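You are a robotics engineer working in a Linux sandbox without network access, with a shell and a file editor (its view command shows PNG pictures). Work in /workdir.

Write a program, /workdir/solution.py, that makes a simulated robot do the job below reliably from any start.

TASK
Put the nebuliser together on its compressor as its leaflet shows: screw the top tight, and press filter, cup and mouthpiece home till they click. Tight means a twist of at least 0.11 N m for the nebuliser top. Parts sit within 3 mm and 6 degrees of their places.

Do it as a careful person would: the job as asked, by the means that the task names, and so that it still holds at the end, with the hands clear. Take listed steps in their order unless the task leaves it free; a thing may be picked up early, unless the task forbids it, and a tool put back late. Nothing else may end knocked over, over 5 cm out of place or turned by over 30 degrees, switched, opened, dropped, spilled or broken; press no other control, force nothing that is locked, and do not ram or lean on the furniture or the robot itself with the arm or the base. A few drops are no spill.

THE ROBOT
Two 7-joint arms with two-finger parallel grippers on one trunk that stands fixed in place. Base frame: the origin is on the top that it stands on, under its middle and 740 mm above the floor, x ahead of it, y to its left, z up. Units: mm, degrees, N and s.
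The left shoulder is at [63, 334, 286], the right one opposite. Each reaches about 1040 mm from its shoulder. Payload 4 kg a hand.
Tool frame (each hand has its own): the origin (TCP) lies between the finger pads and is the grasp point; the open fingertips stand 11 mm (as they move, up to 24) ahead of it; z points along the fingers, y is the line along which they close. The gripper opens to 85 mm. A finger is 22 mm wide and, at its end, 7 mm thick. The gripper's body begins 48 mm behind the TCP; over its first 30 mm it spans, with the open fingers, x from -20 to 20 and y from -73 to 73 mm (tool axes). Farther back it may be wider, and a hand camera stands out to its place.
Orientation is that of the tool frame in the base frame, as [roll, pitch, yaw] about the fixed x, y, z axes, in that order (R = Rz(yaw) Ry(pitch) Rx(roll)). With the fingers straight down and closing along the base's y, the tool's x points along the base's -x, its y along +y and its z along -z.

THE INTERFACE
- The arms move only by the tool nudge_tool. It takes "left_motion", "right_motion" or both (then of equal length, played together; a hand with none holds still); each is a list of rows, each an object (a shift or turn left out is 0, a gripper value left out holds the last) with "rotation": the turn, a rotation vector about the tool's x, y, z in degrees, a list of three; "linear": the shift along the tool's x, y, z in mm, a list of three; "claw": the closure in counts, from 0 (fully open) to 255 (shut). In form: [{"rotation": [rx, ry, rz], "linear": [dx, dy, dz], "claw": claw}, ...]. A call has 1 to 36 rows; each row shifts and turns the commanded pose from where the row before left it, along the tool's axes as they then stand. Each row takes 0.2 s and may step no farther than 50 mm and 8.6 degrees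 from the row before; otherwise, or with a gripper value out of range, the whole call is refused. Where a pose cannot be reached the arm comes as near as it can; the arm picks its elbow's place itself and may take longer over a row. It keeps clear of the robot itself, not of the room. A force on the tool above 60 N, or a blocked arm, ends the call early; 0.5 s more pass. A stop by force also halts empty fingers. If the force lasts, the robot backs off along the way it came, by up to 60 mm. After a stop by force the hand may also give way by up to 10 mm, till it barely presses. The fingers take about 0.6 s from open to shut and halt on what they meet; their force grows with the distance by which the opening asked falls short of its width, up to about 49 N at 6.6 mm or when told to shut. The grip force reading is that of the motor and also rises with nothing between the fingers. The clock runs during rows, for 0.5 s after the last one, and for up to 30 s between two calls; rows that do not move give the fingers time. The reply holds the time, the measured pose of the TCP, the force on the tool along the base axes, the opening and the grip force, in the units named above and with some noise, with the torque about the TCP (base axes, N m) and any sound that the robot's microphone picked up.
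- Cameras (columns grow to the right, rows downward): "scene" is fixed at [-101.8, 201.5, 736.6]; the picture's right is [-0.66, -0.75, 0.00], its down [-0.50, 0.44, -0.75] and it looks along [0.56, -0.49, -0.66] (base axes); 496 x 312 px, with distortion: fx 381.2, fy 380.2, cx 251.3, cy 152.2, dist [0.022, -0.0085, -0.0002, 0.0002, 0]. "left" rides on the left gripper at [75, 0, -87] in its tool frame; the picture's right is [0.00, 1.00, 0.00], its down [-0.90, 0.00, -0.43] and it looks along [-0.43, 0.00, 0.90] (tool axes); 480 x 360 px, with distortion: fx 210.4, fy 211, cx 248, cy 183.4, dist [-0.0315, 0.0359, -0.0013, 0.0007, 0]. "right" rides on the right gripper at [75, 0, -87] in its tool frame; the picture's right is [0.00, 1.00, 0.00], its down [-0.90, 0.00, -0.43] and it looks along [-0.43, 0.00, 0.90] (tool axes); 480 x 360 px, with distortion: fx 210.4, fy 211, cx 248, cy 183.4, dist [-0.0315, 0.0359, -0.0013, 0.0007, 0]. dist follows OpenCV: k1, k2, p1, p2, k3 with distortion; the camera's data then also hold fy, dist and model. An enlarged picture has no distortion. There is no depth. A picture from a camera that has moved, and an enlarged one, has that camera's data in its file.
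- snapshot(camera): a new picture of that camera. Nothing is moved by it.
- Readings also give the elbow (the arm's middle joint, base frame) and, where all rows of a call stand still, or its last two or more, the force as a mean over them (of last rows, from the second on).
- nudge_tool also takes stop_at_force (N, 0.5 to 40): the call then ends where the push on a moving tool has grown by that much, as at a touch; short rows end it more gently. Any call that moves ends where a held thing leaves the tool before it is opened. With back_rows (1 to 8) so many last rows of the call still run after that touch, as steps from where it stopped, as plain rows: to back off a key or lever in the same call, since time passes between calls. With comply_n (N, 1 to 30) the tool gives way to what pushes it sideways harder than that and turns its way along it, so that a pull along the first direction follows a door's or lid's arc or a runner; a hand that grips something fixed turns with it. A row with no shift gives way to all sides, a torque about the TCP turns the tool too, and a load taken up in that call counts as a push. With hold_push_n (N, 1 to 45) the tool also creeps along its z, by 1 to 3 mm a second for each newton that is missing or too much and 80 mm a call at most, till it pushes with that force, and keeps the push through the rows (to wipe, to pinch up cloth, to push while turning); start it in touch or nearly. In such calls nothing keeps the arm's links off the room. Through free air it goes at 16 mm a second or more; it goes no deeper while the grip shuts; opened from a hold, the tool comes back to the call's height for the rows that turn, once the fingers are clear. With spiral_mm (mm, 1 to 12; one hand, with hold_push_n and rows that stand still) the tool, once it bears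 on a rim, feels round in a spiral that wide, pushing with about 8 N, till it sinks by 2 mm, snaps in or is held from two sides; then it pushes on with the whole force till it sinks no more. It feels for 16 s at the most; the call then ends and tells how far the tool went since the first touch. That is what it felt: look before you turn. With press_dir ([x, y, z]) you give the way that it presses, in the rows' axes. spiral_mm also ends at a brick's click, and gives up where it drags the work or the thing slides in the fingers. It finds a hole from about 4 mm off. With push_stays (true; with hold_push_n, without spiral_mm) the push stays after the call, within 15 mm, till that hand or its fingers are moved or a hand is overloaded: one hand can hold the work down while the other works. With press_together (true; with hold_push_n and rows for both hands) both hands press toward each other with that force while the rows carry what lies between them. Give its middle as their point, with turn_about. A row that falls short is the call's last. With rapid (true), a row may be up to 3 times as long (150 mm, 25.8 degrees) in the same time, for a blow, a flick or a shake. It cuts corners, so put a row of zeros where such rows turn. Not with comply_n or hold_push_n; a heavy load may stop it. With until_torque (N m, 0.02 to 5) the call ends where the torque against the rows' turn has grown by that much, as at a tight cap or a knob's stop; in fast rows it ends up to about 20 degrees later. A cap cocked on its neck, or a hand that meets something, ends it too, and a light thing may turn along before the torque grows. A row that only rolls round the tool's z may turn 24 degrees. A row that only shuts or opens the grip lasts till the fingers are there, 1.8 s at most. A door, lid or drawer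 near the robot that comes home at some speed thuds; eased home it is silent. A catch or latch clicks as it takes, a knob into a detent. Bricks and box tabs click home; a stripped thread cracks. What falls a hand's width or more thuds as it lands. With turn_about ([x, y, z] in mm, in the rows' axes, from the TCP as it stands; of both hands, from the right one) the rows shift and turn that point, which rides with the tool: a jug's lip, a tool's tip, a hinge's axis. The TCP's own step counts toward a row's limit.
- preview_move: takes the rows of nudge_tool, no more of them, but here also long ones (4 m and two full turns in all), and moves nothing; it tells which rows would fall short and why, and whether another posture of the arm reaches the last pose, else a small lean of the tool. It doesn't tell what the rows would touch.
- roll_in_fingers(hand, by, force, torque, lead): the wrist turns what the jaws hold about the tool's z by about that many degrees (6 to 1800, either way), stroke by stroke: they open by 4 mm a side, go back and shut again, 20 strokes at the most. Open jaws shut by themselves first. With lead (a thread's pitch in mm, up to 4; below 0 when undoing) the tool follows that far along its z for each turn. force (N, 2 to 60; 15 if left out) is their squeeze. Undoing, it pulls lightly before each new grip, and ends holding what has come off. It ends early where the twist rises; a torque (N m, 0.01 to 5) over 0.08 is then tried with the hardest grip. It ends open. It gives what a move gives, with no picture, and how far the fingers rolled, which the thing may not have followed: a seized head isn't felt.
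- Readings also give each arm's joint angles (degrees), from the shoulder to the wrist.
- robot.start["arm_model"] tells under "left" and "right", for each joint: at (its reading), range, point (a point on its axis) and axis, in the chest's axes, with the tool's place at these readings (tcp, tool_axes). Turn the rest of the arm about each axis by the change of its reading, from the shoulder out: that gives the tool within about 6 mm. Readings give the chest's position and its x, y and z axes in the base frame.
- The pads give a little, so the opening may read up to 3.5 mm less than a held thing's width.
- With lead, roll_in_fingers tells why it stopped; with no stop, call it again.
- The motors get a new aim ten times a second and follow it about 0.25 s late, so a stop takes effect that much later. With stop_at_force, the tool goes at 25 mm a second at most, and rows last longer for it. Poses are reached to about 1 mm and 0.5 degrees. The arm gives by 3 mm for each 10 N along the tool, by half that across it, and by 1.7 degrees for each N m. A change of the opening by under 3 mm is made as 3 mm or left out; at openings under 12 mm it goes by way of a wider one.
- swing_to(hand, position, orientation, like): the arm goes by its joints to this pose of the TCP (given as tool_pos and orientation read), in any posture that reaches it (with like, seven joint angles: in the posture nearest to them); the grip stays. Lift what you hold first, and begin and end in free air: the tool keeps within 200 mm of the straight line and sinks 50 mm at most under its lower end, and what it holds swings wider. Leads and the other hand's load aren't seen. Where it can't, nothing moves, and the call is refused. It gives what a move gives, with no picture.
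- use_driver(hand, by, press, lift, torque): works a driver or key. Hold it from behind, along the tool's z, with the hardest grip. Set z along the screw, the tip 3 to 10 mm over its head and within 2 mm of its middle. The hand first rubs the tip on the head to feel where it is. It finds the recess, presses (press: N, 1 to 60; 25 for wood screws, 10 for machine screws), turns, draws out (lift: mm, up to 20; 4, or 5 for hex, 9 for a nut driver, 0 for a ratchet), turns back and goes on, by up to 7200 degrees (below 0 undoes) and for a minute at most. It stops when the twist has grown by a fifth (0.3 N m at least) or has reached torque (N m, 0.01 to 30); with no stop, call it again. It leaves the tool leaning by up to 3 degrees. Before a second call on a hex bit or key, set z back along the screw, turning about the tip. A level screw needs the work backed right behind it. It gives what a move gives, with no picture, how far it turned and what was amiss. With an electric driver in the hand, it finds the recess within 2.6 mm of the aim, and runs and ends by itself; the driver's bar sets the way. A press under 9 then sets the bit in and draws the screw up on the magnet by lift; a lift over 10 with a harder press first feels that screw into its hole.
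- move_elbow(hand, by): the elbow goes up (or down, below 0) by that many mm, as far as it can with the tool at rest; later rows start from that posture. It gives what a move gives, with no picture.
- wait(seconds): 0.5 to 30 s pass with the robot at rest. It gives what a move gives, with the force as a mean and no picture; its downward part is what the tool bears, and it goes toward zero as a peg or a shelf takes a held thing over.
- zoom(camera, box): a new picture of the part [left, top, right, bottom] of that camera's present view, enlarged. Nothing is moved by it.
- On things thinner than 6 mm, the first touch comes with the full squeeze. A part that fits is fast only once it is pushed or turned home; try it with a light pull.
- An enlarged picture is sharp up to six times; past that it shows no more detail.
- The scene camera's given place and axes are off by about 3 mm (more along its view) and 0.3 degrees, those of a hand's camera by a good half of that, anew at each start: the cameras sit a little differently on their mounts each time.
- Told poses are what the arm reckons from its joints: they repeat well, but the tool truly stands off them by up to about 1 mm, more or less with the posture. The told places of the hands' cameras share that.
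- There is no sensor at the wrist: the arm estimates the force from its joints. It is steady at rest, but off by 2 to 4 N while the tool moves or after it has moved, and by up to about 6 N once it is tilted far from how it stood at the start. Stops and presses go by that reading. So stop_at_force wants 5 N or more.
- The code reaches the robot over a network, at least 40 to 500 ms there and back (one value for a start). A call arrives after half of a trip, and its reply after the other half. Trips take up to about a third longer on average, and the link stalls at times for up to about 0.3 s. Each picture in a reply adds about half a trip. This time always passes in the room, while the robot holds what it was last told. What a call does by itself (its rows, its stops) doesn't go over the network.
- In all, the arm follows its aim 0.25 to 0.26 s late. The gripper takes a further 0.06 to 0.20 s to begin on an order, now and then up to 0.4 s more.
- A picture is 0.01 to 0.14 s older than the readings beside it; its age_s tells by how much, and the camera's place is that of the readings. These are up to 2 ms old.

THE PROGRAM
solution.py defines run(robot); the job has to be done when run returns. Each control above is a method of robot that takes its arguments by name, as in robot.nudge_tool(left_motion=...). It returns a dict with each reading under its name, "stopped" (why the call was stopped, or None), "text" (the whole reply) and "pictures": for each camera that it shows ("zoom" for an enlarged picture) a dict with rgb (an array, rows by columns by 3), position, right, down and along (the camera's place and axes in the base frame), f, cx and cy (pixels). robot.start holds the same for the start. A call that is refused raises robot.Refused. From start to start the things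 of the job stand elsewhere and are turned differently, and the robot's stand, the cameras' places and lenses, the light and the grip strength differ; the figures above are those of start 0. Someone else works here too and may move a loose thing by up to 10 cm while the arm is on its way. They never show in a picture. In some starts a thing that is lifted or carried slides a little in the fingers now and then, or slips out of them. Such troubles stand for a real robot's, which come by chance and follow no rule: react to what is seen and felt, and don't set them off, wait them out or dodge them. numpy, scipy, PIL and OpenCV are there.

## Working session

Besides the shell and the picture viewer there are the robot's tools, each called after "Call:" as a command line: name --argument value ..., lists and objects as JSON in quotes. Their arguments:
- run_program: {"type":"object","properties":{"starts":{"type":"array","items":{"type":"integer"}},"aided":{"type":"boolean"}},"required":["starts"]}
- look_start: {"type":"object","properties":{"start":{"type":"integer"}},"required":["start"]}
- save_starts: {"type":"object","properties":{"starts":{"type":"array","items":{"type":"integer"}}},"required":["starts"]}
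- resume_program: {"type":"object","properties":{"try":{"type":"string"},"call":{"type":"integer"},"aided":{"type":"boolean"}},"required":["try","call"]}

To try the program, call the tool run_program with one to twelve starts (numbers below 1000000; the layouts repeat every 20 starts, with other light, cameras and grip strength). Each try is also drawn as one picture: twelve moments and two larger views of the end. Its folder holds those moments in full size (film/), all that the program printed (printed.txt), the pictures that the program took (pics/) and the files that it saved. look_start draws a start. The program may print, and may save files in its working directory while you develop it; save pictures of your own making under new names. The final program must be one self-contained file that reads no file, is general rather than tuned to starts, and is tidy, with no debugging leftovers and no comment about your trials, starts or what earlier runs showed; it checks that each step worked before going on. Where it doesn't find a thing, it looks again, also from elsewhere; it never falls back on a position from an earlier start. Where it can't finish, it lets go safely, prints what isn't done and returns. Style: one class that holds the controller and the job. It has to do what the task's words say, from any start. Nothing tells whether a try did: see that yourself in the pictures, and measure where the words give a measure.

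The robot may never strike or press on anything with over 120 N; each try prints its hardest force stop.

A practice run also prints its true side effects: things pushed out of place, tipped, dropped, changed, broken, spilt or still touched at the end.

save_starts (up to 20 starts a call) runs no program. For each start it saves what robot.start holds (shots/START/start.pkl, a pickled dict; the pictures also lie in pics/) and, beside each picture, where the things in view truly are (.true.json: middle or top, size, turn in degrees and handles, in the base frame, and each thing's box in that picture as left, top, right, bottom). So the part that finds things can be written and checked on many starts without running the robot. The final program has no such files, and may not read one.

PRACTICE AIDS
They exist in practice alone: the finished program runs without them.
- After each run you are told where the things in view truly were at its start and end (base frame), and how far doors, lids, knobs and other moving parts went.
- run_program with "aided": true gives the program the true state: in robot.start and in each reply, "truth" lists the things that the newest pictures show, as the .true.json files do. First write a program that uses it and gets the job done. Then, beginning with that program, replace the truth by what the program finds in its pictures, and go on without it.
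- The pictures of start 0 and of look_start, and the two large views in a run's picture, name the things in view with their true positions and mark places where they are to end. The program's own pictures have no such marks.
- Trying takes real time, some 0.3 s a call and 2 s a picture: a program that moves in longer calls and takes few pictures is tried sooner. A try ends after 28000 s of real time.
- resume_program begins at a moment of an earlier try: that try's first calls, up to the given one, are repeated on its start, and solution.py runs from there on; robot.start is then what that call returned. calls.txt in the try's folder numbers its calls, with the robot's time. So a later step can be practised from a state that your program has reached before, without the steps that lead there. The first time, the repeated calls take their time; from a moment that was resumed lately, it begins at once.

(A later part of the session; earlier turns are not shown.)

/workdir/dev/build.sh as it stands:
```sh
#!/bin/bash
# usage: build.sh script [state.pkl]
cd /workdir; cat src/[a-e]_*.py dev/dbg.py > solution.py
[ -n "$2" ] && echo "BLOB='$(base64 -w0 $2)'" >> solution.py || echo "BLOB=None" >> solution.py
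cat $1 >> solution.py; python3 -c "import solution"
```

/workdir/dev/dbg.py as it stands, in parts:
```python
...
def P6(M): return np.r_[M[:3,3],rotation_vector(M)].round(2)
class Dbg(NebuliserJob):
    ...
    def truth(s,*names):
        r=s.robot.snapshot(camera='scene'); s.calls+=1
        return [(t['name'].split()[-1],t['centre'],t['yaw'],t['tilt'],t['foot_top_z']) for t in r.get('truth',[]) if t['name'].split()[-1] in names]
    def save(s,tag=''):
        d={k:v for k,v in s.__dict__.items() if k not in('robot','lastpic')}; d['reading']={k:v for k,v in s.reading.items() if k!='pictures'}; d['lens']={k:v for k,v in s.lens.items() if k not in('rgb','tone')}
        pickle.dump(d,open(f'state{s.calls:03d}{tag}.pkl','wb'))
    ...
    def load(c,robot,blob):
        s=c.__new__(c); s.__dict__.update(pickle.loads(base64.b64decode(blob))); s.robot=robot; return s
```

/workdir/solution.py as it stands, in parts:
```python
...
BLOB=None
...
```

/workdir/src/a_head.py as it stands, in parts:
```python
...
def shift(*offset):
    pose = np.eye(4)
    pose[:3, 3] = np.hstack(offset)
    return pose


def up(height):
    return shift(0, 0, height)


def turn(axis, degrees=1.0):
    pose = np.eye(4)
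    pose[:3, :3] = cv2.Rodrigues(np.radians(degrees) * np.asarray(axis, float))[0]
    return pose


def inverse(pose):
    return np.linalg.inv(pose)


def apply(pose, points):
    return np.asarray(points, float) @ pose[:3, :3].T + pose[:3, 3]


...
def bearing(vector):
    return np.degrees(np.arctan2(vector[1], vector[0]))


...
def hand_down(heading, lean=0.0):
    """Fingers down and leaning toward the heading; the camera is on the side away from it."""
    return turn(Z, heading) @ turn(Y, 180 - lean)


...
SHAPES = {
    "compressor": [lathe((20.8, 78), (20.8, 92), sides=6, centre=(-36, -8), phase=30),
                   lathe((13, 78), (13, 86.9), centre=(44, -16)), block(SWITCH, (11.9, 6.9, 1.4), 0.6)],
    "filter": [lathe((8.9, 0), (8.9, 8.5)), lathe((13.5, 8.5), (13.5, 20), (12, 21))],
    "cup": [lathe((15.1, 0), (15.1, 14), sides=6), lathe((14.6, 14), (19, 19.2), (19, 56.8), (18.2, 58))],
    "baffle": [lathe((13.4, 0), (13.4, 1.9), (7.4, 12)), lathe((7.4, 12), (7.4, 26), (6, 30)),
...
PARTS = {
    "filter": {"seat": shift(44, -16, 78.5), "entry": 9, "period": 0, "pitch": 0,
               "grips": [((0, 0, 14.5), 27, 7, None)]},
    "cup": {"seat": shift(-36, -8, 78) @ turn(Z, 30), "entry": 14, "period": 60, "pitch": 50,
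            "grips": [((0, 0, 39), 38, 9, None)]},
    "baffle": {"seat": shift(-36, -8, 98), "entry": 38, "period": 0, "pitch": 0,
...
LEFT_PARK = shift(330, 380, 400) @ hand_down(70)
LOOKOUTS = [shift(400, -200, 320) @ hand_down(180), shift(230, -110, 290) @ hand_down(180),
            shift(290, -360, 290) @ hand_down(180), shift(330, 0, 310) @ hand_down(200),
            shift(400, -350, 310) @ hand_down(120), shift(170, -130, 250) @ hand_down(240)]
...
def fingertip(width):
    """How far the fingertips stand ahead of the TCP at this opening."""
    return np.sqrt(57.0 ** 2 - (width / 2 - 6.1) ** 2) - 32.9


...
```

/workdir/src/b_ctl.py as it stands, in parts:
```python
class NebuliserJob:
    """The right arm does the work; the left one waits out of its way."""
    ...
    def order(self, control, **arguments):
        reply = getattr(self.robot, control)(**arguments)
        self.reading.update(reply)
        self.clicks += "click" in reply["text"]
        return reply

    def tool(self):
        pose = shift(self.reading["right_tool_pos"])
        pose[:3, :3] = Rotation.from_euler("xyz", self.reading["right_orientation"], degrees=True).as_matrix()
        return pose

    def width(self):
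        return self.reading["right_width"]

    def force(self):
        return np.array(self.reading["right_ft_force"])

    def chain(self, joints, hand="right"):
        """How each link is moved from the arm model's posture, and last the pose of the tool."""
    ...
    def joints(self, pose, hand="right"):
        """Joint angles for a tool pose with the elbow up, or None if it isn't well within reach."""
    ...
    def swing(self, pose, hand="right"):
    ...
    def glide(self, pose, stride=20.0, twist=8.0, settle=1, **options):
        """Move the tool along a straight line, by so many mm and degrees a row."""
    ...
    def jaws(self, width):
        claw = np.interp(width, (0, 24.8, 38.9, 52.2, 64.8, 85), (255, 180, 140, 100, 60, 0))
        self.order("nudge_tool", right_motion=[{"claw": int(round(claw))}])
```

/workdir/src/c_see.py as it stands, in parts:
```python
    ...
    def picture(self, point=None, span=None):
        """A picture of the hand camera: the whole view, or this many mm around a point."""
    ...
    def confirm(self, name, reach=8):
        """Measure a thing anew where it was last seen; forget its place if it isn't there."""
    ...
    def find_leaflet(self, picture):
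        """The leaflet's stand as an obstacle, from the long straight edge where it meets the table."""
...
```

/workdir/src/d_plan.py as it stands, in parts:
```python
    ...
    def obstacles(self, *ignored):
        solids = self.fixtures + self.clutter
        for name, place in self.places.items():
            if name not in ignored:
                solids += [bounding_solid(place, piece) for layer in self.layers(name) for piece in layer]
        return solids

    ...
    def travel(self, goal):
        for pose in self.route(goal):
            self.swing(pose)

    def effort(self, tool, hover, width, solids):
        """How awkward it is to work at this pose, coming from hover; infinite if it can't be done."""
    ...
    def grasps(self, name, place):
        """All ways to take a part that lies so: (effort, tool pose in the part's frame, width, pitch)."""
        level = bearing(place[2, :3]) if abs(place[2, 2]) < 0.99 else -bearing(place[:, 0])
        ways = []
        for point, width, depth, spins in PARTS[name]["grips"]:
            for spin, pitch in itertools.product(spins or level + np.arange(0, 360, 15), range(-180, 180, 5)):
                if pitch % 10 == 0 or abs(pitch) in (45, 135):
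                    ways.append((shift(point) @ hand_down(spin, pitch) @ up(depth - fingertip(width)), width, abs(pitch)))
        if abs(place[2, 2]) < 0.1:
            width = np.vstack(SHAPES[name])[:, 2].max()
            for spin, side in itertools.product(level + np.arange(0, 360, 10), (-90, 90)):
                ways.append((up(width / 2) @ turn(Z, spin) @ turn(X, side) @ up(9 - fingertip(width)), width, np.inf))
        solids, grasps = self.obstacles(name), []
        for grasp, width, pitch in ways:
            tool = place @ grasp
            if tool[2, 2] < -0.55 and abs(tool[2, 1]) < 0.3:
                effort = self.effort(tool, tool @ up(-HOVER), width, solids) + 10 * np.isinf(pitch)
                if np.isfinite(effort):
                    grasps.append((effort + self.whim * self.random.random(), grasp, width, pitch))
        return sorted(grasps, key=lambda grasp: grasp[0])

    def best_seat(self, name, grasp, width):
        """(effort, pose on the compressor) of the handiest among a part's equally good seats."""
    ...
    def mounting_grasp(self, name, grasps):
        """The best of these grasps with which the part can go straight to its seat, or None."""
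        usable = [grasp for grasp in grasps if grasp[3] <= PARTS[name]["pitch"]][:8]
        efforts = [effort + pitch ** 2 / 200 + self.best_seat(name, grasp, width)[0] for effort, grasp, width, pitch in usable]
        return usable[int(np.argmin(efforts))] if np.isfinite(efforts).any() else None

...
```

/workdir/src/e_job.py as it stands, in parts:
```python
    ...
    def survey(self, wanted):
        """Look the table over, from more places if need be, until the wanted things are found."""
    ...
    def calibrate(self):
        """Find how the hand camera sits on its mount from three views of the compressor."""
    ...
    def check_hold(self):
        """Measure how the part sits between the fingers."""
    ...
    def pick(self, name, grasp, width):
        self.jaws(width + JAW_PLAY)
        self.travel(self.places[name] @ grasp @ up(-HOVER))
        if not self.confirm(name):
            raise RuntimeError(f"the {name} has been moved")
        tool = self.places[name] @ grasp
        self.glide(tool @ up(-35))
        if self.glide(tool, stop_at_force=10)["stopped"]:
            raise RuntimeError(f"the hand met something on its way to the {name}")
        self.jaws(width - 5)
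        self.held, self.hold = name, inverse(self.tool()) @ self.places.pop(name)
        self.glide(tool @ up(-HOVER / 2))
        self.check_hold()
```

```bash
cd /workdir && python3 - <<'E'
s=open('src/e_job.py').read()
s=s.replace('''            raise RuntimeError(f"the hand met something on its way to the {name}")
        self.jaws(width - 5)
''','''            raise RuntimeError(f"the hand met something on its way to the {name}")
        if not self.confirm(name, 3):
            raise RuntimeError(f"the {name} has been moved")
        self.jaws(width - 5)
''')
open('src/e_job.py','w').write(s)
E
cat > dev/x1.py <<'E'
def take(j,name):
    for k in range(4):
        g=j.mounting_grasp(name,j.grasps(name,j.places[name])); print(name,g[0],g[3])
        try:
            j.pick(name,g[1],g[2]); return g
        except RuntimeError as e:
            print(e); j.glide(j.aim@up(-60)); j.held=None; j.survey(SHAPES)
def bring(j,name):
    g=take(j,name); seat=j.best_seat(name,inverse(j.hold),g[2])[1]; e=PARTS[name]['entry']
    T=lambda z:up(z)@j.places['compressor']@seat@inverse(j.hold)
    j.travel(T(e+35))
    while not j.confirm('compressor'):
        j.survey(['compressor']); seat=j.best_seat(name,inverse(j.hold),g[2])[1]; j.travel(T(e+35))
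    j.check_hold(); j.glide(T(e+4),settle=2)
    while not j.confirm('compressor'):
        j.glide(T(e+35));j.survey(['compressor']); seat=j.best_seat(name,inverse(j.hold),g[2])[1]; j.travel(T(e+35)); j.confirm('compressor'); j.glide(T(e+4),settle=2)
    j.check_hold()
    return T,seat
def run(robot):
    j=Dbg(robot); j.swing(LEFT_PARK,'left'); j.swing(LOOKOUTS[0]); j.fixtures.append(j.find_leaflet(j.picture()))
    j.survey(SHAPES); j.calibrate(); print('cam',P6(j.camera_error)); j.survey(SHAPES); j.save()
    for name in ('filter','cup'):
        T,seat=bring(j,name); j.seat=seat; j.save(); j.jaws(0)
        for z in (PARTS[name]['entry']-3,3,0,-3,-6,-9,-12,-15,-18,-21):
            c=j.clicks; j.glide(T(z),stride=3,settle=2)
            print(z,(j.tool()[:3,3]-T(0)[:3,3]).round(1),j.line[j.line.index('F'):])
            if j.clicks>c: break
        j.glide(T(0)); j.jaws(j.width()+13); j.held=None; j.mounted[name]=seat; j.glide(T(50)); print(j.truth(name)); j.save()
        j.survey(SHAPES)
    j.save()
E
dev/build.sh dev/x1.py; ls runs; python3 -c "
import json;print(json.dumps(json.load(open('shots/8/pics/000_scene.true.json')))[:1800])"
```

```text
003_start0
004_start0
005_start0
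006_start0
007_start8
008_start8
009_start20
009_start21
009_start22
009_start25
009_start26
009_start29
009_start30
009_start32
009_start33
009_start35
009_start37
009_start38
010_start8
{"time_s": 0.0, "things": [{"name": "nebuliser compressor", "centre": [413.0, -72.0, 46.0], "size": [160.0, 120.0, 92.0], "yaw": 111.0, "tilt": 0, "foot_top_z": [0.0, 92.0], "box": [178, 115, 241, 178]}, {"name": "green baffle", "centre": [192.0, 3.0, 28.0], "size": [27.0, 27.0, 56.0], "yaw": 91.0, "tilt": 0, "foot_top_z": [0.0, 56.0], "box": [207, 218, 216, 228]}, {"name": "yellow air filter", "centre": [290.0, -77.0, 11.0], "size": [27.0, 27.0, 21.0], "yaw": 82.0, "tilt": 0, "foot_top_z": [0.0, 21.0], "box": [221, 179, 230, 189]}, {"name": "medicine cup", "centre": [243.0, -206.0, 19.0], "size": [38.0, 38.0, 58.0], "yaw": -61.0, "tilt": 90, "foot_top_z": [0.0, 38.0], "box": [260, 175, 282, 191]}, {"name": "nebuliser top", "centre": [364.0, -302.0, 23.0], "size": [45.0, 45.0, 45.0], "yaw": 52.0, "tilt": 0, "foot_top_z": [0.0, 45.0], "box": [277, 132, 292, 146]}, {"name": "white mouthpiece", "centre": [138.0, -78.0, 13.0], "size": [29.0, 56.0, 36.0], "yaw": 167.0, "tilt": 90, "foot_top_z": [-3.0, 30.0], "box": [237, 219, 250, 241]}, {"name": "nebuliser leaflet", "centre": [623.0, -189.0, 133.0], "size": [420.0, 193.0, 265.0], "yaw": -90.0, "tilt": 0, "foot_top_z": [0.0, 265.0], "box": [155, 1, 292, 129]}, {"name": "yellow pot lid", "centre": [400.0, 107.0, 6.0], "size": [42.0, 42.0, 12.0], "yaw": -65.0, "tilt": 0, "foot_top_z": [0.0, 12.0], "box": [150, 167, 165, 181]}, {"name": "blue pot lid", "centre": [323.0, 108.0, 6.0], "size": [42.0, 42.0, 12.0], "yaw": -87.0, "tilt": 0, "foot_top_z": [0.0, 12.0], "box": [157, 189, 172, 204]}, {"name": "teal pot lid", "centre": [469.0, 183.0, 6.0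], "size": [42.0, 42.0, 12.0], "yaw": -54.0, "tilt": 0, "foot_top_z": [0.0, 12.0], "box": [121, 155, 135, 169]}, {"name": "red pot lid", "centre": [398.0, 182.0, 6.0], "size": [42.0, 42.0,
```

Call:
run_program --starts '[8]' --aided true

```text
start 8: the program crashed; ended at 275 s after 173 calls; force stops 0; side effects: none; picture: runs/011_start8/film.png
truly, at the start (base frame, mm): nebuliser compressor middle [413.0, -72.0, 46.0], turned 111.0 degrees; green baffle middle [192.0, 3.0, 28.0], turned 91.0 degrees; yellow air filter middle [290.0, -77.0, 11.0], turned 82.0 degrees; medicine cup middle [243.0, -206.0, 19.0], turned -61.0 degrees; nebuliser top middle [364.0, -302.0, 23.0], turned 52.0 degrees; white mouthpiece middle [138.0, -78.0, 13.0], turned 167.0 degrees; nebuliser leaflet middle [623.0, -189.0, 133.0], turned -90.0 degrees; yellow pot lid middle [400.0, 107.0, 6.0], turned -65.0 degrees; blue pot lid middle [323.0, 108.0, 6.0], turned -87.0 degrees; teal pot lid middle [469.0, 183.0, 6.0], turned -54.0 degrees; red pot lid middle [398.0, 182.0, 6.0], turned -76.0 degrees; purple pot lid middle [322.0, 181.0, 6.0], turned -98.0 degrees; orange pot lid middle [254.0, 109.0, 6.0], turned -109.0 degrees; green pot lid middle [256.0, 180.0, 6.0], turned -120.0 degrees
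truly, at the end (base frame, mm): nebuliser compressor middle [411.0, -72.0, 46.0], turned 112.0 degrees; green baffle middle [192.0, 3.0, 28.0], turned 91.0 degrees; yellow air filter middle [409.0, -25.0, 89.0], turned 85.0 degrees; medicine cup middle [243.0, -206.0, 19.0], turned -61.0 degrees; nebuliser top middle [364.0, -302.0, 23.0], turned 52.0 degrees; white mouthpiece middle [138.0, -78.0, 13.0], turned 167.0 degrees; orange pot lid middle [254.0, 109.0, 6.0], turned -109.0 degrees; blue pot lid middle [323.0, 108.0, 6.0], turned -87.0 degrees; yellow pot lid middle [400.0, 107.0, 6.0], turned -65.0 degrees; carousel base middle [358.0, 340.0, 41.0], turned -90.0 degrees; green pot lid middle [256.0, 180.0, 6.0], turned -120.0 degrees; purple pot lid middle [322.0, 181.0, 6.0], turned -98.0 degrees; carousel leaflet middle [627.0, 380.0, 133.0], turned -90.0 degrees; red pot lid middle [398.0, 182.0, 6.0], turned -76.0 degrees; nebuliser leaflet middle [623.0, -189.0, 133.0], turned -90.0 degrees
cam [-0.37 -0.19  0.79 -0.2   0.    0.01]
filter 2.841687136329535 0
6 [ 0.1 -0.3  6.3] F [-1.5, 0.0, 0.6] Tz -0.04 w 26.8 36.3 
3 [-0.2 -0.5  2.9] F [-1.2, 0.3, 1.9] Tz -0.14 w 26.8 35.8 
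0 [-0.1 -0.2  1. ] F [-1.7, 0.6, 3.3] Tz -0.06 w 26.8 36.4 
-3 [ 0.  -0.1  0.9] F [-3.0, -0.9, 9.1] Tz -0.05 w 26.8 36.5 
-6 [ 0.  -0.1  0.5] F [-4.3, -2.2, 14.4] Tz -0.06 w 26.8 36.4 
-9 [ 0.1 -0.1  0.4] F [-5.4, -3.4, 18.9] Tz -0.06 w 26.8 36.2 
-12 [ 0.2 -0.4 -0.5] F [-5.5, -5.5, 24.8] Tz 0.08 w 26.8 36.5 ['heard: snap']
-15 [ 0.1 -0.4 -0.5] F [-7.2, -6.2, 29.5] Tz 0.05 w 26.8 36.8 
-18 [ 0.5  0.2 -3.7] F [-5.6, -4.5, 29.5] Tz -0.08 w 26.8 37.5 
-21 [ 1.2  0.7 -6.5] F [-5.1, -4.1, 29.7] Tz -0.08 w 26.8 37.1 
[('filter', [409.0, -25.0, 89.0], 85.0, 0, [79.0, 100.0])]
cup 15.041283953359658 40
the cup has been moved
cup 15.161949254497998 40
the cup has been moved
cup 15.136290614410072 40
the cup has been moved
cup 15.124410976960366 40
the cup has been moved
Traceback (most recent call last):
  File "solution.py", line 810, in run
    T,seat=bring(j,name); j.seat=seat; j.save(); j.jaws(0)
           ~~~~~^^^^^^^^
  File "solution.py", line 796, in bring
    g=take(j,name); seat=j.best_seat(name,inverse(j.hold),g[2])[1]; e=PARTS[name]['entry']
                                                          ~^^^
TypeError: 'NoneType' object is not subscriptable
```

```bash
cd /workdir && sed -n '20,200p' runs/011_start8/log.txt | cut -c1-190 | head -90; ls runs/011_start8; cat dev/mont.py
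```

```text
[26 52s]   FIT confirm compressor q0.88 [413.2  -71.75  -1.49] moved [ 0.12  0.39 -0.19] [ 0. -0.  0.]
[27 52s]   FIT confirm filter q0.90 [290.41 -77.22   0.16] moved [-1.34  0.13  0.02] [ 0.  -0.   2.9]
[28 52s]   FIT confirm cup q0.88 [ 242.88 -234.44   17.82] moved [-1.35  0.2  -0.03] [-0.   0.   0.1]
[29 52s]   FIT confirm baffle q0.00 [193.86   3.11   0.01] moved [0. 0. 0.] [ 0. -0. -0.]
[30 52s]   FIT confirm top q0.91 [ 364.68 -301.98   -0.56] moved [-1.24  0.21 -0.08] [ 0.   0.  -0.3]
[31 52s]   FIT confirm mouthpiece q0.86 [148.94 -99.44  14.64] moved [-1.67  0.29  0.05] [ 0.  -0.   0.3]
[33 60s] swing  [229.8, -109.7, 289.9] [179.9, -0.2, 0.1] F [1.7, 1.0, 0.9] Tz 0.03 w 85.2 0.0 
[34 60s]   FIT confirm baffle q0.97 [192.6    3.24  -0.02] moved [-1.27  0.14 -0.03] [-0.   0.   2.3]
[35 63s] nudge  [230.2, -109.8, 289.9] [179.9, -0.1, 0.1] F [1.7, 1.3, 0.7] Tz 0.03 w 39.5 0.1 
[36 66s] swing  [290.2, -76.8, 101.5] [179.9, 0.2, 29.8] F [-0.3, 0.4, 0.0] Tz -0.11 w 39.5 0.0 
[37 66s]   FIT confirm filter q0.89 [290.25 -76.47   0.06] moved [-0.16  0.74 -0.1 ] [-0.  -0.  10.5]
[38 68s] nudge  [289.7, -76.2, 65.8] [-180.0, 0.1, 40.4] F [-2.0, -1.5, 2.4] Tz -0.01 w 39.5 0.1 
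[39 71s] nudge {'stop_at_force': 10} [290.2, -76.8, 30.6] [-180.0, 0.1, 40.4] F [-1.3, 0.7, 0.3] Tz 0.05 w 39.5 0.2 
[40 71s]   FIT confirm filter q0.84 [290.63 -76.08  -0.16] moved [ 0.38  0.39 -0.22] [ 0.  -0.   2.5]
[41 73s] nudge  [290.3, -76.7, 30.9] [-180.0, 0.0, 40.4] F [-1.1, 0.6, 0.6] Tz 0.06 w 26.8 18.1 
[42 74s] nudge  [290.6, -76.8, 66.9] [-180.0, 0.0, 40.4] F [-0.7, 0.6, -2.7] Tz -0.14 w 26.8 18.8 
[43 74s]   FIT check_hold filter q0.91 [290.42 -77.2   33.91] moved [-0.63 -1.13 -1.93] [ 0.3 -0.6  1.1]
[44 77s] swing  [291.2, -76.6, 120.0] [-180.0, 0.0, 40.4] F [-0.7, 0.6, -1.5] Tz -0.21 w 26.8 18.6 
[45 79s] swing  [413.0, -24.5, 153.7] [179.9, 0.7, 44.5] F [-2.7, 0.1, -0.2] Tz -0.08 w 26.8 18.6 
[46 79s]   FIT confirm compressor q0.92 [413.1  -71.8   -1.27] moved [-0.1  -0.05  0.22] [ 0.  0. -0.]
[47 79s]   FIT check_hold filter q0.94 [412.3  -25.15 121.43] moved [-0.31  0.09  0.71] [-0.1 -0.1  0.9]
[48 83s] nudge  [412.8, -24.4, 122.8] [179.8, 0.5, 44.0] F [-1.3, 1.0, 2.3] Tz 0.1 w 26.8 18.2 
[49 83s]   FIT confirm compressor q0.91 [413.26 -71.9   -1.22] moved [ 0.17 -0.08  0.05] [ 0.  0. -0.]
[50 83s]   FIT check_hold filter q0.88 [412.34 -25.73  90.11] moved [ 0.6  -0.26 -0.42] [-1.2  2.7 -0.3]
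[51 86s] nudge  [412.9, -24.5, 122.8] [179.8, 0.5, 44.0] F [-1.0, 1.2, 2.2] Tz 0.09 w 26.8 36.9 
[52 87s] nudge  [411.9, -25.3, 116.3] [-180.0, -2.2, 44.1] F [-1.5, 0.0, 0.6] Tz -0.04 w 26.8 36.3 
[53 89s] nudge  [411.6, -25.5, 112.9] [-180.0, -2.1, 44.1] F [-1.2, 0.3, 1.9] Tz -0.14 w 26.8 35.8 
[54 91s] nudge  [411.7, -25.2, 111.0] [-180.0, -2.1, 44.1] F [-1.7, 0.6, 3.3] Tz -0.06 w 26.8 36.4 
[55 92s] nudge  [411.8, -25.1, 110.9] [-180.0, -2.1, 44.1] F [-3.0, -0.9, 9.1] Tz -0.05 w 26.8 36.5 
[56 94s] nudge  [411.8, -25.1, 110.5] [-180.0, -2.1, 44.1] F [-4.3, -2.2, 14.4] Tz -0.06 w 26.8 36.4 
[57 96s] nudge  [411.9, -25.1, 110.4] [-180.0, -2.2, 44.1] F [-5.4, -3.4, 18.9] Tz -0.06 w 26.8 36.2 
[58 98s] nudge  [412.0, -25.4, 109.5] [-179.9, -2.4, 44.1] F [-5.5, -5.5, 24.8] Tz 0.08 w 26.8 36.5 ['heard: snap']
[59 99s] nudge  [411.9, -25.4, 109.5] [-180.0, -2.3, 44.1] F [-7.2, -6.2, 29.5] Tz 0.05 w 26.8 36.8 
[60 101s] nudge  [412.3, -24.8, 106.3] [180.0, -2.5, 44.0] F [-5.6, -4.5, 29.5] Tz -0.08 w 26.8 37.5 
[61 103s] nudge  [413.0, -24.3, 103.5] [180.0, -2.6, 43.9] F [-5.1, -4.1, 29.7] Tz -0.08 w 26.8 37.1 
[62 104s] nudge  [410.3, -24.9, 104.8] [-179.7, -2.2, 44.3] F [0.8, 3.6, -9.8] Tz 0.08 w 26.8 36.7 
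[63 107s] nudge  [410.2, -24.0, 103.3] [-179.8, -2.2, 44.3] F [0.4, 0.4, -0.8] Tz -0.07 w 39.5 0.0 
[64 108s] nudge  [411.7, -25.3, 160.3] [-179.8, -2.2, 44.3] F [-1.6, 1.3, -1.7] Tz 0.13 w 39.5 0.0 
[66 111s] swing  [399.9, -200.7, 319.9] [-179.9, -0.3, -0.2] F [-0.4, 0.9, -1.4] Tz -0.15 w 39.5 0.0 
[67 111s]   FIT confirm compressor q0.86 [411.27 -71.31  -1.48] moved [-1.99  0.56 -0.25] [ 0.  -0.   1.3]
[68 111s]   FIT confirm cup q0.88 [ 242.8  -234.37   17.79] moved [-0.06  0.06 -0.03] [-0.  -0.  -0.1]
[69 111s]   FIT confirm baffle q0.93 [193.06   3.09  -0.08] moved [ 0.46 -0.15 -0.06] [ 0.  -0.  -1.2]
[70 111s]   FIT confirm top q0.91 [ 364.58 -301.99   -0.61] moved [-0.09 -0.01 -0.05] [ 0.   0.  -0.3]
[71 111s]   FIT confirm mouthpiece q0.00 [148.94 -99.44  14.64] moved [0. 0. 0.] [ 0. -0.  0.]
[73 111s]   ID mouthpiece q0.46 [ 590.2 -422.8   13.9] tilt 87
[74 111s]   ID mouthpiece q0.34 [ 438.3 -510.6   13.9] tilt 90
[75 111s]   ID mouthpiece q0.37 [ 448.6 -434.9   13.9] tilt 90
[76 111s]   ID mouthpiece q0.42 [ 341.6 -427.3   13.9] tilt 90
[77 111s]   ID mouthpiece q0.37 [ 460.3 -435.1   13.9] tilt 90
[78 111s]   ID mouthpiece q0.46 [ 246.6 -198.3   13.9] tilt 90
[79 111s]   ID mouthpiece q0.32 [ 421.3 -385.9   13.9] tilt 90
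[80 130s] swing  [229.8, -109.3, 290.1] [-179.9, 0.1, -0.1] F [0.2, 0.0, -0.7] Tz 0.0 w 39.5 0.0 
[81 130s]   FIT confirm mouthpiece q0.93 [147.86 -98.92  14.67] moved [-1.01  0.53  0.12] [-0.2 -0.   0.6]
[82 132s] nudge  [229.9, -109.4, 289.9] [180.0, 0.2, -0.1] F [0.3, 0.2, -0.6] Tz 0.02 w 50.5 0.1 
[83 137s] swing  [244.5, -132.5, 73.9] [-179.9, 48.6, 89.1] F [-1.3, 0.9, 0.7] Tz 0.15 w 50.5 0.1 
[84 137s]   FIT confirm cup q0.87 [ 242.91 -234.22   17.95] moved [-0.43  0.16  0.13] [ 0.1  1.  -2.8]
[85 139s] nudge  [241.2, -159.1, 51.2] [175.9, 48.7, 86.8] F [-2.0, 1.7, -1.5] Tz 0.0 w 50.5 0.1 
[86 142s] nudge {'stop_at_force': 10} [242.4, -185.7, 27.7] [176.0, 48.7, 86.8] F [-0.3, 0.6, -0.7] Tz -0.01 w 50.5 0.1 
[87 142s]   FIT confirm cup q0.19 [ 239.45 -216.96   17.82] moved [-1.68 17.21 -0.05] [-0.2 -3.4 -0.2]
[88 144s] nudge  [240.4, -139.9, 67.2] [175.9, 48.6, 86.8] F [-0.3, -0.3, -2.7] Tz -0.01 w 50.5 0.1 
[89 148s] swing  [400.0, -199.7, 320.2] [-180.0, 0.0, -0.2] F [-0.3, -0.2, -3.1] Tz -0.01 w 50.5 0.0 
[90 148s]   FIT confirm compressor q0.86 [411.04 -71.14  -1.66] moved [-0.21  0.14 -0.18] [ 0. -0.  0.]
[91 148s]   FIT confirm cup q0.88 [ 243.01 -234.23   17.94] moved [ 0.38 -0.02 -0.01] [-0.  -0.5 -0.9]
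[92 148s]   FIT confirm baffle q0.93 [192.87   3.04  -0.16] moved [-0.18 -0.05 -0.08] [-0.   0.  -3.6]
[93 148s]   FIT confirm top q0.90 [ 364.4  -301.88   -0.68] moved [-0.19  0.11 -0.07] [0.  0.  1.3]
[94 148s]   FIT confirm mouthpiece q0.00 [147.86 -98.92  14.67] moved [0. 0. 0.] [-0. -0.  0.]
[96 148s]   ID mouthpiece q0.49 [ 588.3 -421.5   13.9] tilt 87
[97 148s]   ID mouthpiece q0.35 [ 440.8 -519.1   14. ] tilt 90
[98 148s]   ID mouthpiece q0.35 [ 430.8 -435.2   13.9] tilt 90
[99 148s]   ID mouthpiece q0.39 [ 460.5 -434.5   13.9] tilt 90
[100 148s]   ID mouthpiece q0.42 [ 334.  -435.3   13.9] tilt 90
[101 148s]   ID mouthpiece q0.33 [ 581.7 -485.5   13.9] tilt 90
[102 148s]   ID mouthpiece q0.48 [ 246.4 -198.3   13.9] tilt 90
[103 166s] swing  [229.8, -110.3, 289.6] [179.8, 0.0, 0.0] F [-0.3, 2.1, -0.5] Tz 0.01 w 50.5 0.0 
[104 166s]   FIT confirm mouthpiece q0.93 [148.09 -99.11  14.78] moved [ 0.23 -0.19  0.08] [ 0.   0.  -0.3]
[105 168s] nudge  [230.0, -110.1, 289.8] [179.8, 0.1, -0.1] F [-0.4, 1.9, -0.5] Tz -0.01 w 50.5 0.1 
[106 173s] swing  [243.3, -132.7, 73.7] [179.8, 48.7, 89.4] F [-2.3, 1.5, 0.4] Tz 0.17 w 50.5 0.1 
[107 173s]   FIT confirm cup q0.89 [ 243.   -234.22   18.05] moved [-0.29  0.01  0.11] [ 0.   0.5 -0.9]
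[108 175s] nudge  [242.4, -159.0, 51.0] [179.1, 48.7, 89.4] F [-0.2, 0.0, -2.3] Tz 0.05 w 50.5 0.1 
[109 177s] nudge {'stop_at_force': 10} [242.8, -185.1, 27.7] [179.1, 48.7, 89.4] F [0.5, 1.4, -1.0] Tz -0.07 w 50.5 0.1 
[110 177s]   FIT confirm cup q0.17 [ 245.68 -216.98   18.15] moved [ 1.1  17.2   0.09] [-0.2  3.  -4.9]
[111 180s] nudge  [241.9, -139.7, 67.3] [179.1, 48.7, 89.4] F [-1.4, 0.6, -1.0] Tz 0.12 w 50.5 0.1 
[112 183s] swing  [400.1, -200.3, 320.3] [-179.9, -0.2, -0.3] F [0.1, 1.0, -3.3] Tz 0.0 w 50.5 0.1 
[113 183s]   FIT confirm compressor q0.86 [411.22 -71.1   -1.77] moved [ 0.19  0.03 -0.11] [ 0. -0.  0.]
[114 183s]   FIT confirm cup q0.88 [ 243.41 -234.4    18.  ] moved [ 0.61 -0.18 -0.05] [ 0.  -0.4 -1.2]
[115 183s]   FIT confirm baffle q0.94 [192.86   3.1   -0.24] moved [-0.01  0.06 -0.07] [-0.   0.  -2.8]
[116 183s]   FIT confirm top q0.89 [ 364.6  -301.8    -0.74] moved [ 0.2   0.08 -0.06] [ 0.  -0.   0.3]
[117 183s]   FIT confirm mouthpiece q0.00 [148.09 -99.11  14.78] moved [0. 0. 0.] [0. 0. 0.]
[119 183s]   ID mouthpiece q0.42 [ 579.8 -434.4   13.9] tilt 90
[120 183s]   ID mouthpiece q0.32 [ 470.6 -481.    13.9] tilt 90
calls.txt
film
film.png
log.txt
m007_comp_i86.jpg
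m009_filt_i91.jpg
m010_top_i91.jpg
m011_cup_i88.jpg
m012_mout_i89.jpg
m015_baff_i97.jpg
m026_comp_c88.jpg
m027_filt_c90.jpg
m028_cup_c88.jpg
m029_baff_c0.jpg
m030_top_c91.jpg
m031_mout_c86.jpg
m034_baff_c97.jpg
m037_filt_c89.jpg
m040_filt_c84.jpg
m043_filt_h91.jpg
m046_comp_c92.jpg
m047_filt_h94.jpg
m049_comp_c91.jpg
m050_filt_h88.jpg
m067_comp_c86.jpg
m068_cup_c88.jpg
m069_baff_c93.jpg
m070_top_c91.jpg
m071_mout_c0.jpg
m081_mout_c93.jpg
m084_cup_c87.jpg
m087_cup_c19.jpg
m090_comp_c86.jpg
m091_cup_c88.jpg
m092_baff_c93.jpg
m093_top_c90.jpg
m094_mout_c0.jpg
m104_mout_c93.jpg
m107_cup_c89.jpg
m110_cup_c17.jpg
m113_comp_c86.jpg
m114_cup_c88.jpg
m115_baff_c94.jpg
m116_top_c89.jpg
m117_mout_c0.jpg
m127_mout_c93.jpg
m130_cup_c85.jpg
m133_cup_c59.jpg
m136_comp_c86.jpg
m137_cup_c89.jpg
m138_baff_c93.jpg
m139_top_c91.jpg
m140_mout_c0.jpg
m150_mout_c94.jpg
m153_cup_c82.jpg
m156_cup_c50.jpg
m159_comp_c86.jpg
m160_cup_c87.jpg
m161_baff_c95.jpg
m162_top_c89.jpg
m163_mout_c0.jpg
m173_mout_c93.jpg
pics
printed.txt
solution.py
state034.pkl
state050.pkl
state065.pkl
import sys
from PIL import Image, ImageDraw
def mont(files,out,cols=3,rot=False,scale=1):
    ims=[Image.open(f).convert('RGB') for f in files]
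    if rot: ims=[i.rotate(180) for i in ims]
    if scale!=1: ims=[i.resize((int(i.width*scale),int(i.height*scale)),Image.LANCZOS) for i in ims]
    w=max(i.width for i in ims);h=max(i.height for i in ims)
    W=Image.new('RGB',(w*min(cols,len(ims)),h*((len(ims)+cols-1)//cols)))
    for k,(i,f) in enumerate(zip(ims,files)):
        ImageDraw.Draw(i).text((2,2),'/'.join(x for x in f.split('/')[-3:] if x!='pics'),fill=(255,255,0))
        W.paste(i,(w*(k%cols),h*(k//cols)))
    W.save(out)
if __name__=='__main__':
    a=sys.argv[1:]
    mont(a[4:],a[0],int(a[1]),a[2]=='1',float(a[3]))
```

```bash
cd /workdir && r=runs/011_start8; python3 dev/mont.py view/a.png 3 1 1 $r/m040* $r/m047* $r/m049* $r/m050* $r/m084* $r/m087*
```

```text
(no output)
```

View /workdir/view/a.png

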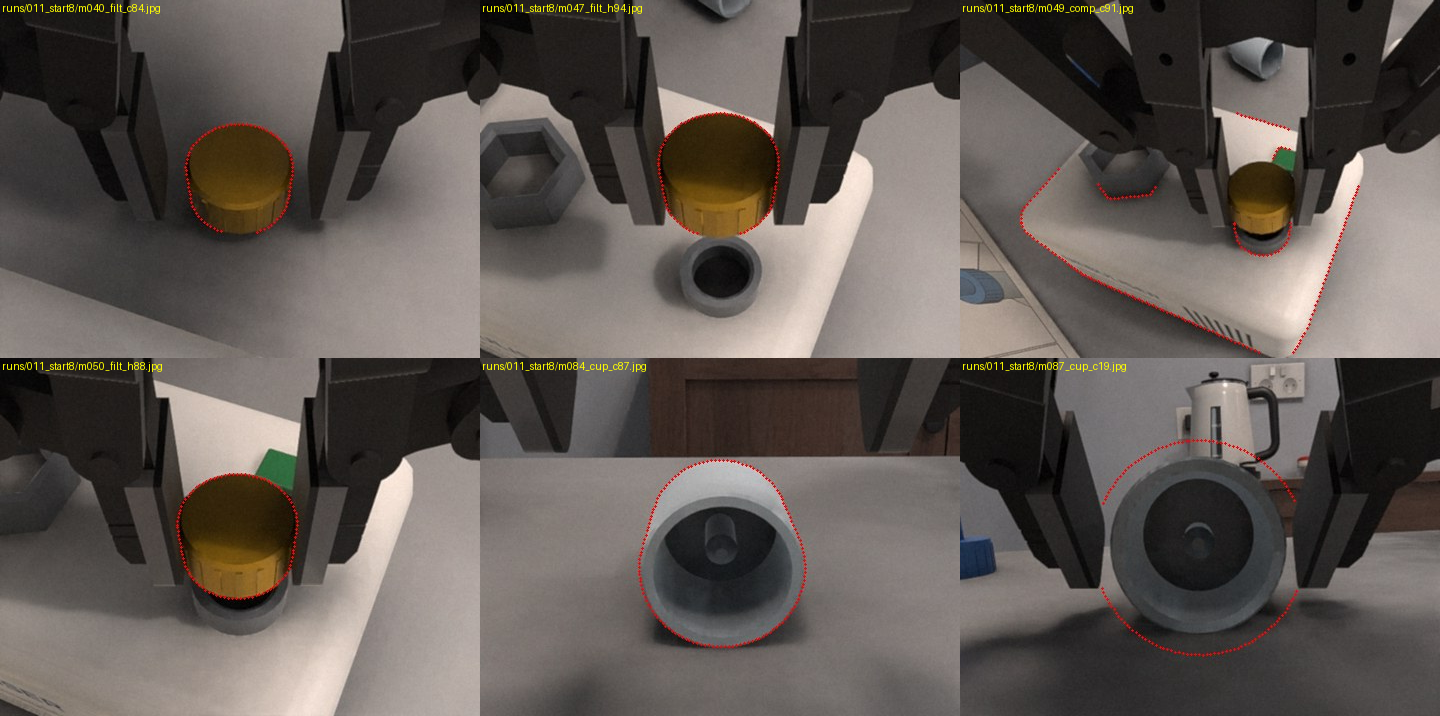

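```bash
cd /workdir && python3 - <<'E'
s=open('src/b_ctl.py').read()
s=s.replace('''self.clicks += "click" in reply["text"]''','''self.clicks += any(sound in reply["text"].partition("heard:")[2] for sound in ("snap", "click"))''')
open('src/b_ctl.py','w').write(s)
s=open('src/d_plan.py').read()
s=s.replace("range(-180, 180, 5)","range(0, 180, 5)")
open('src/d_plan.py','w').write(s)
E
head -16 dev/x1.py > dev/xc.py
cat > dev/x2.py <<'E'
def press(j,name,top,width):
    seat=j.mounted[name]; j.jaws(width)
    p=apply(j.places['compressor']@seat,(0,0,top)); hd=bearing(j.arms['right']['shoulder']-p)
    j.travel(shift(p)@hand_down(hd)@up(-fingertip(width)-50)); j.confirm('compressor')
    p=apply(j.places['compressor']@seat,(0,0,top)); T=lambda z:shift(p)@hand_down(hd)@up(-fingertip(width)-z)
    j.glide(T(6)); 
    for z in range(0,-30,-3):
        c=j.clicks; j.glide(T(z),stride=3,settle=2)
        print(z,(j.tool()[:3,3]-T(0)[:3,3]).round(1),j.line[j.line.index('F'):])
        if j.clicks>c or j.force()[2]>50: break
    j.glide(T(50))
def run(robot):
    j=Dbg.load(robot,BLOB); j.survey(SHAPES)
    name='cup'
    T,seat=bring(j,name); j.seat=seat; j.save()
    for z in (11,8,3,0,-3):
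        c=j.clicks; j.glide(T(z),stride=3,settle=2)
        print(z,(j.tool()[:3,3]-T(0)[:3,3]).round(1),j.line[j.line.index('F'):])
        if j.force()[2]>10: break
    j.check_hold()
    j.glide(T(2)); j.jaws(j.width()+13); j.held=None; j.mounted[name]=seat; j.glide(j.aim@up(-60)); print(j.truth(name)); j.save()
    press(j,name,58,28); print(j.truth(name,'compressor')); j.save()
E
cat dev/xc.py dev/x2.py > /tmp/x.py; dev/build.sh /tmp/x.py runs/011_start8/state065.pkl; sed -n 62,68p runs/011_start8/calls.txt | cut -c1-150
```

```text
62 104.2 s nudge_tool
63 106.6 s nudge_tool
64 108.3 s nudge_tool
65 108.8 s snapshot
66 111.4 s swing_to
67 111.9 s zoom
68 112.6 s zoom
```

Call:
resume_program --try "011_start8" --call 65 --aided true

```text
start 8: the program crashed; ended at 152 s after 27 calls; force stops 0; side effects: neb cup is still touched; picture: runs/012_start8/film.png
truly, at the start (base frame, mm): nebuliser compressor middle [413.0, -72.0, 46.0], turned 111.0 degrees; green baffle middle [192.0, 3.0, 28.0], turned 91.0 degrees; yellow air filter middle [290.0, -77.0, 11.0], turned 82.0 degrees; medicine cup middle [243.0, -206.0, 19.0], turned -61.0 degrees; nebuliser top middle [364.0, -302.0, 23.0], turned 52.0 degrees; white mouthpiece middle [138.0, -78.0, 13.0], turned 167.0 degrees; nebuliser leaflet middle [623.0, -189.0, 133.0], turned -90.0 degrees; yellow pot lid middle [400.0, 107.0, 6.0], turned -65.0 degrees; blue pot lid middle [323.0, 108.0, 6.0], turned -87.0 degrees; teal pot lid middle [469.0, 183.0, 6.0], turned -54.0 degrees; red pot lid middle [398.0, 182.0, 6.0], turned -76.0 degrees; purple pot lid middle [322.0, 181.0, 6.0], turned -98.0 degrees; orange pot lid middle [254.0, 109.0, 6.0], turned -109.0 degrees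; green pot lid middle [256.0, 180.0, 6.0], turned -120.0 degrees
truly, at the end (base frame, mm): nebuliser compressor middle [411.0, -72.0, 46.0], turned 112.0 degrees; green baffle middle [192.0, 3.0, 28.0], turned 91.0 degrees; yellow air filter middle [409.0, -25.0, 89.0], turned 85.0 degrees; medicine cup middle [242.0, -184.0, 110.0], turned -8.0 degrees; nebuliser top middle [364.0, -302.0, 23.0], turned 52.0 degrees; white mouthpiece middle [138.0, -78.0, 13.0], turned 167.0 degrees; orange pot lid middle [254.0, 109.0, 6.0], turned -109.0 degrees; blue pot lid middle [323.0, 108.0, 6.0], turned -87.0 degrees; yellow pot lid middle [400.0, 107.0, 6.0], turned -65.0 degrees; green pot lid middle [256.0, 180.0, 6.0], turned -120.0 degrees; purple pot lid middle [322.0, 181.0, 6.0], turned -98.0 degrees; nebuliser leaflet middle [623.0, -189.0, 133.0], turned -90.0 degrees; carousel base middle [358.0, 340.0, 41.0], turned -90.0 degrees; red pot lid middle [398.0, 182.0, 6.0], turned -76.0 degrees; carousel leaflet middle [627.0, 380.0, 133.0], turned -90.0 degrees; teal pot lid middle [469.0, 183.0, 6.0], turned -54.0 degrees
cup 27.923791845726488 50
Traceback (most recent call last):
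  File "solution.py", line 818, in run
    T,seat=bring(j,name); j.seat=seat; j.save()
           ~~~~~^^^^^^^^
  File "solution.py", line 798, in bring
    j.travel(T(e+35))
    ~~~~~~~~^^^^^^^^^
  File "solution.py", line 596, in travel
    self.swing(pose)
    ~~~~~~~~~~^^^^^^
  File "solution.py", line 370, in swing
    reply = self.order("swing_to", hand=hand, position=pose[:3, 3].tolist(), orientation=angles.tolist(),
  File "solution.py", line 757, in order
    r=NebuliserJob.order(s,control,**kw); s.calls+=1
  File "solution.py", line 315, in order
    reply = getattr(self.robot, control)(**arguments)
Refused: it found no way there; nothing moved
```

```bash
cd /workdir && r=runs/012_start8; tail -14 $r/log.txt | cut -c1-190; python3 dev/mont.py view/a.png 3 1 1 $r/m*cup*; python3 - <<'E'
import pickle,numpy as np
s=pickle.load(open('shots/8/start.pkl','rb')); print(s['arm_model']['right'])
E
```

```text
[78 111s]   ID mouthpiece q0.43 [ 343.  -426.8   13.9] tilt 90
[79 111s]   ID mouthpiece q0.16 [ 451.3 -156.1   20. ] tilt 0
[80 130s] swing  [230.2, -110.0, 289.9] [180.0, 0.0, 0.0] F [0.8, -0.4, 0.3] Tz -0.1 w 39.5 0.1 
[81 130s]   FIT confirm mouthpiece q0.93 [148.35 -98.98  14.66] moved [-0.52  0.47  0.1 ] [-0.2 -0.   0.5]
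[82 132s] nudge  [230.2, -110.0, 289.6] [180.0, 0.1, -0.1] F [1.0, -0.5, 0.3] Tz -0.1 w 50.5 0.1 
[83 139s] swing  [244.1, -143.0, 83.9] [179.6, -38.7, -90.7] F [-1.8, 1.0, -0.9] Tz 0.03 w 50.5 0.1 
[84 139s]   FIT confirm cup q0.83 [ 243.07 -235.44   17.35] moved [-0.53 -1.07 -0.45] [ 0.1  1.3 -2.9]
[85 142s] nudge  [241.0, -165.9, 56.4] [-176.3, -38.8, -91.9] F [-1.7, 0.5, -0.1] Tz 0.18 w 50.5 0.0 
[86 144s] nudge {'stop_at_force': 10} [242.0, -187.7, 28.8] [-176.3, -38.8, -91.8] F [-0.6, 1.7, -0.8] Tz -0.15 w 50.5 0.0 
[87 144s]   FIT confirm cup q0.77 [ 243.12 -235.05   16.93] moved [ 0.18  0.39 -0.42] [-0.  -0.3 -2.1]
[88 147s] nudge  [242.1, -187.5, 29.0] [-176.3, -38.8, -91.8] F [-0.3, 1.5, -0.3] Tz -0.16 w 38.0 19.4 
[89 148s] nudge  [240.7, -165.7, 56.4] [-176.3, -38.8, -91.8] F [-1.9, -1.1, -2.2] Tz 0.06 w 38.0 18.3 
[90 148s]   FIT check_hold cup q0.75 [ 241.21 -213.4    43.69] moved [-0.67 -0.15 -0.59] [-0.1  0.3 -0.2]
[91 151s] swing  [241.2, -165.3, 120.0] [-176.2, -38.7, -91.7] F [-1.8, 1.2, -1.5] Tz 0.01 w 38.0 18.9 
{'at': [29.36, 17.14, 56.14, 94.58, -14.6, 76.06, -150.83], 'range': [[-175.0, 175.0], [-126.0, 126.0], [-175.0, 175.0], [2.0, 145.0], [-175.0, 175.0], [-117.0, 117.0], [-175.0, 175.0]], 'point': [[60.0, -330.0, -128.3], [62.6, -334.7, 0.0], [119.8, -309.8, 201.1], [176.5, -273.9, 400.6], [355.9, -366.8, 349.0], [445.8, -416.8, 323.6], [446.0, -416.7, 156.1]], 'axis': [[0.0, 0.0, 1.0], [-0.4903, 0.8716, 0.0], [-0.2568, -0.1445, -0.9556], [0.4184, 0.8747, -0.2447], [-0.8479, 0.4727, 0.24], [0.487, 0.8734, 0.0], [-0.0007, 0.0004, 1.0]], 'slides': [False, False, False, False, False, False, False], 'tcp': [446.1, -416.7, 14.0], 'tool_axes': [[-1.0, -0.0005, -0.0007], [-0.0005, 1.0, -0.0004], [0.0007, -0.0004, -1.0]]}
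```

View /workdir/view/a.png

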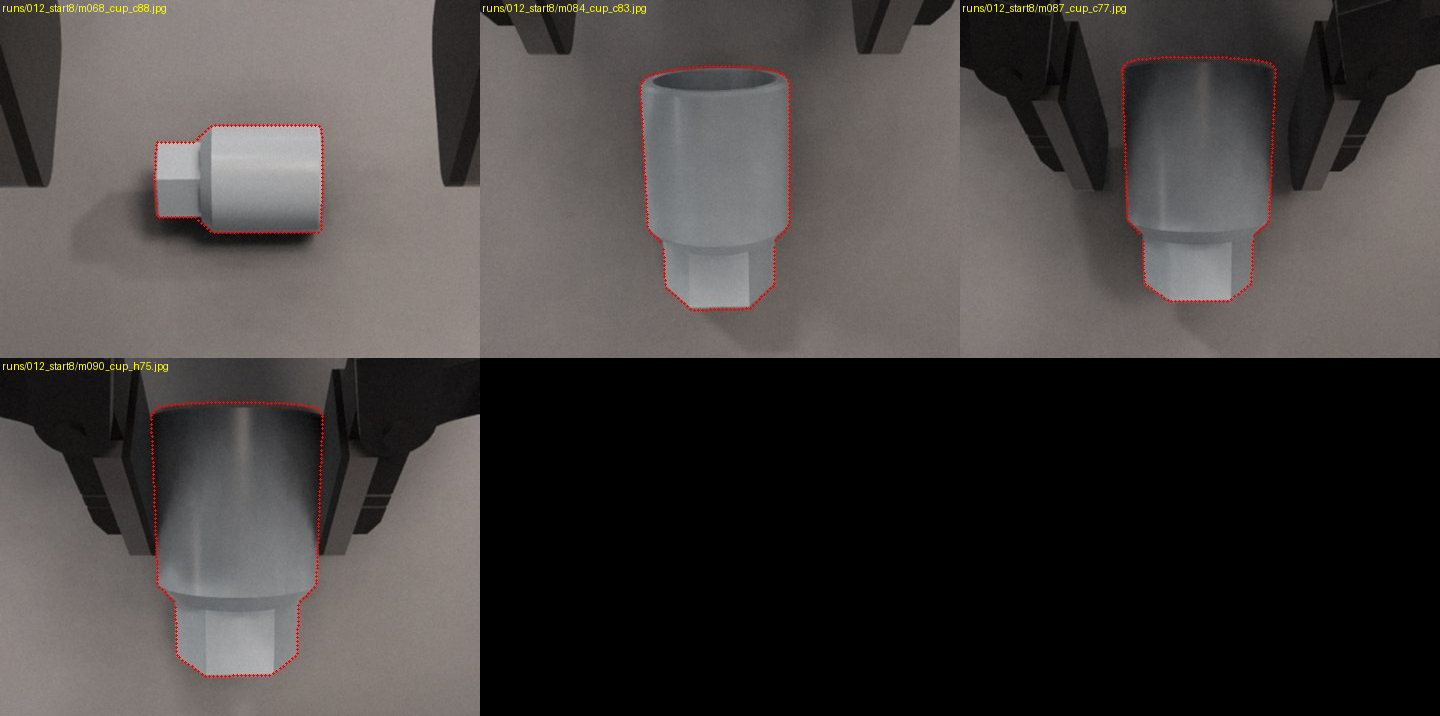

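```bash
cd /workdir && cat > dev/off.py <<'E'
"""offline harness: builds a job from a saved start with the true places"""
import sys,pickle,json,glob,os,subprocess,numpy as np
os.chdir('/workdir')
code=''.join(open(f).read() for f in sorted(glob.glob('src/[a-e]_*.py')))
open('/tmp/lib_neb.py','w').write(code); sys.path.insert(0,'/tmp')
from lib_neb import *
np.set_printoptions(precision=1,suppress=True,linewidth=170)
class R: pass
def job(n):
    r=R(); r.start=pickle.load(open(f'shots/{n}/start.pkl','rb')); j=NebuliserJob(r); j.whim=0; return j
def load(path):
    j=NebuliserJob.__new__(NebuliserJob); j.__dict__.update(pickle.load(open(path,'rb'))); j.whim=0; return j
E
cat > /tmp/t.py <<'E'
sys_=__import__('sys'); sys_.path.insert(0,'/workdir/dev')
from off import *
j=load('runs/011_start8/state065.pkl')
g=j.mounting_grasp('cup',j.grasps('cup',j.places['cup']))
t0=j.places['cup']@g[1]@up(-35); t0[2,3]=120
for yaw in range(0,360,60):
    t=j.places['compressor']@PARTS['cup']['seat']@turn(Z,yaw)@g[1]
    print(yaw,j.joints(t),j.effort(up(3)@t,up(49)@t,38,j.obstacles('cup')))
seat=j.best_seat('cup',g[1],38)[1]
t1=up(49)@j.places['compressor']@seat@g[1]
a,b=j.joints(t0),j.joints(t1); print(a,b)
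for q in np.linspace(a,b,8): print(j.chain(q)[-1][:3,3])
E
python3 /tmp/t.py
```

```text
0 None inf
60 [ -1.1  43.   -0.  106.2 -53.5  64.7 -32.5] 16.93596063758671
120 [ 15.7  61.6  -0.   59.5 -22.  104.2 -24.8] inf
180 None inf
240 [57.1 51.7 -0.  83.4 36.3 83.6 33.1] 16.873211895909037
300 [ 64.9  35.1  -0.  132.2  91.6  48.4  16.7] 16.911422739715896
[  62.4   35.    -0.   113.8   17.6   67.8 -165.5] [57.1 47.2 -0.  82.1 36.1 88.4 36.6]
[ 242.7 -164.6  120. ]
[ 270.  -151.   124.3]
[ 297.4 -138.3  129.8]
[ 324.9 -126.8  136.3]
[ 352.  -116.3  144. ]
[ 378.7 -107.   152.7]
[404.6 -98.9 162.5]
[429.5 -92.  173.3]
```

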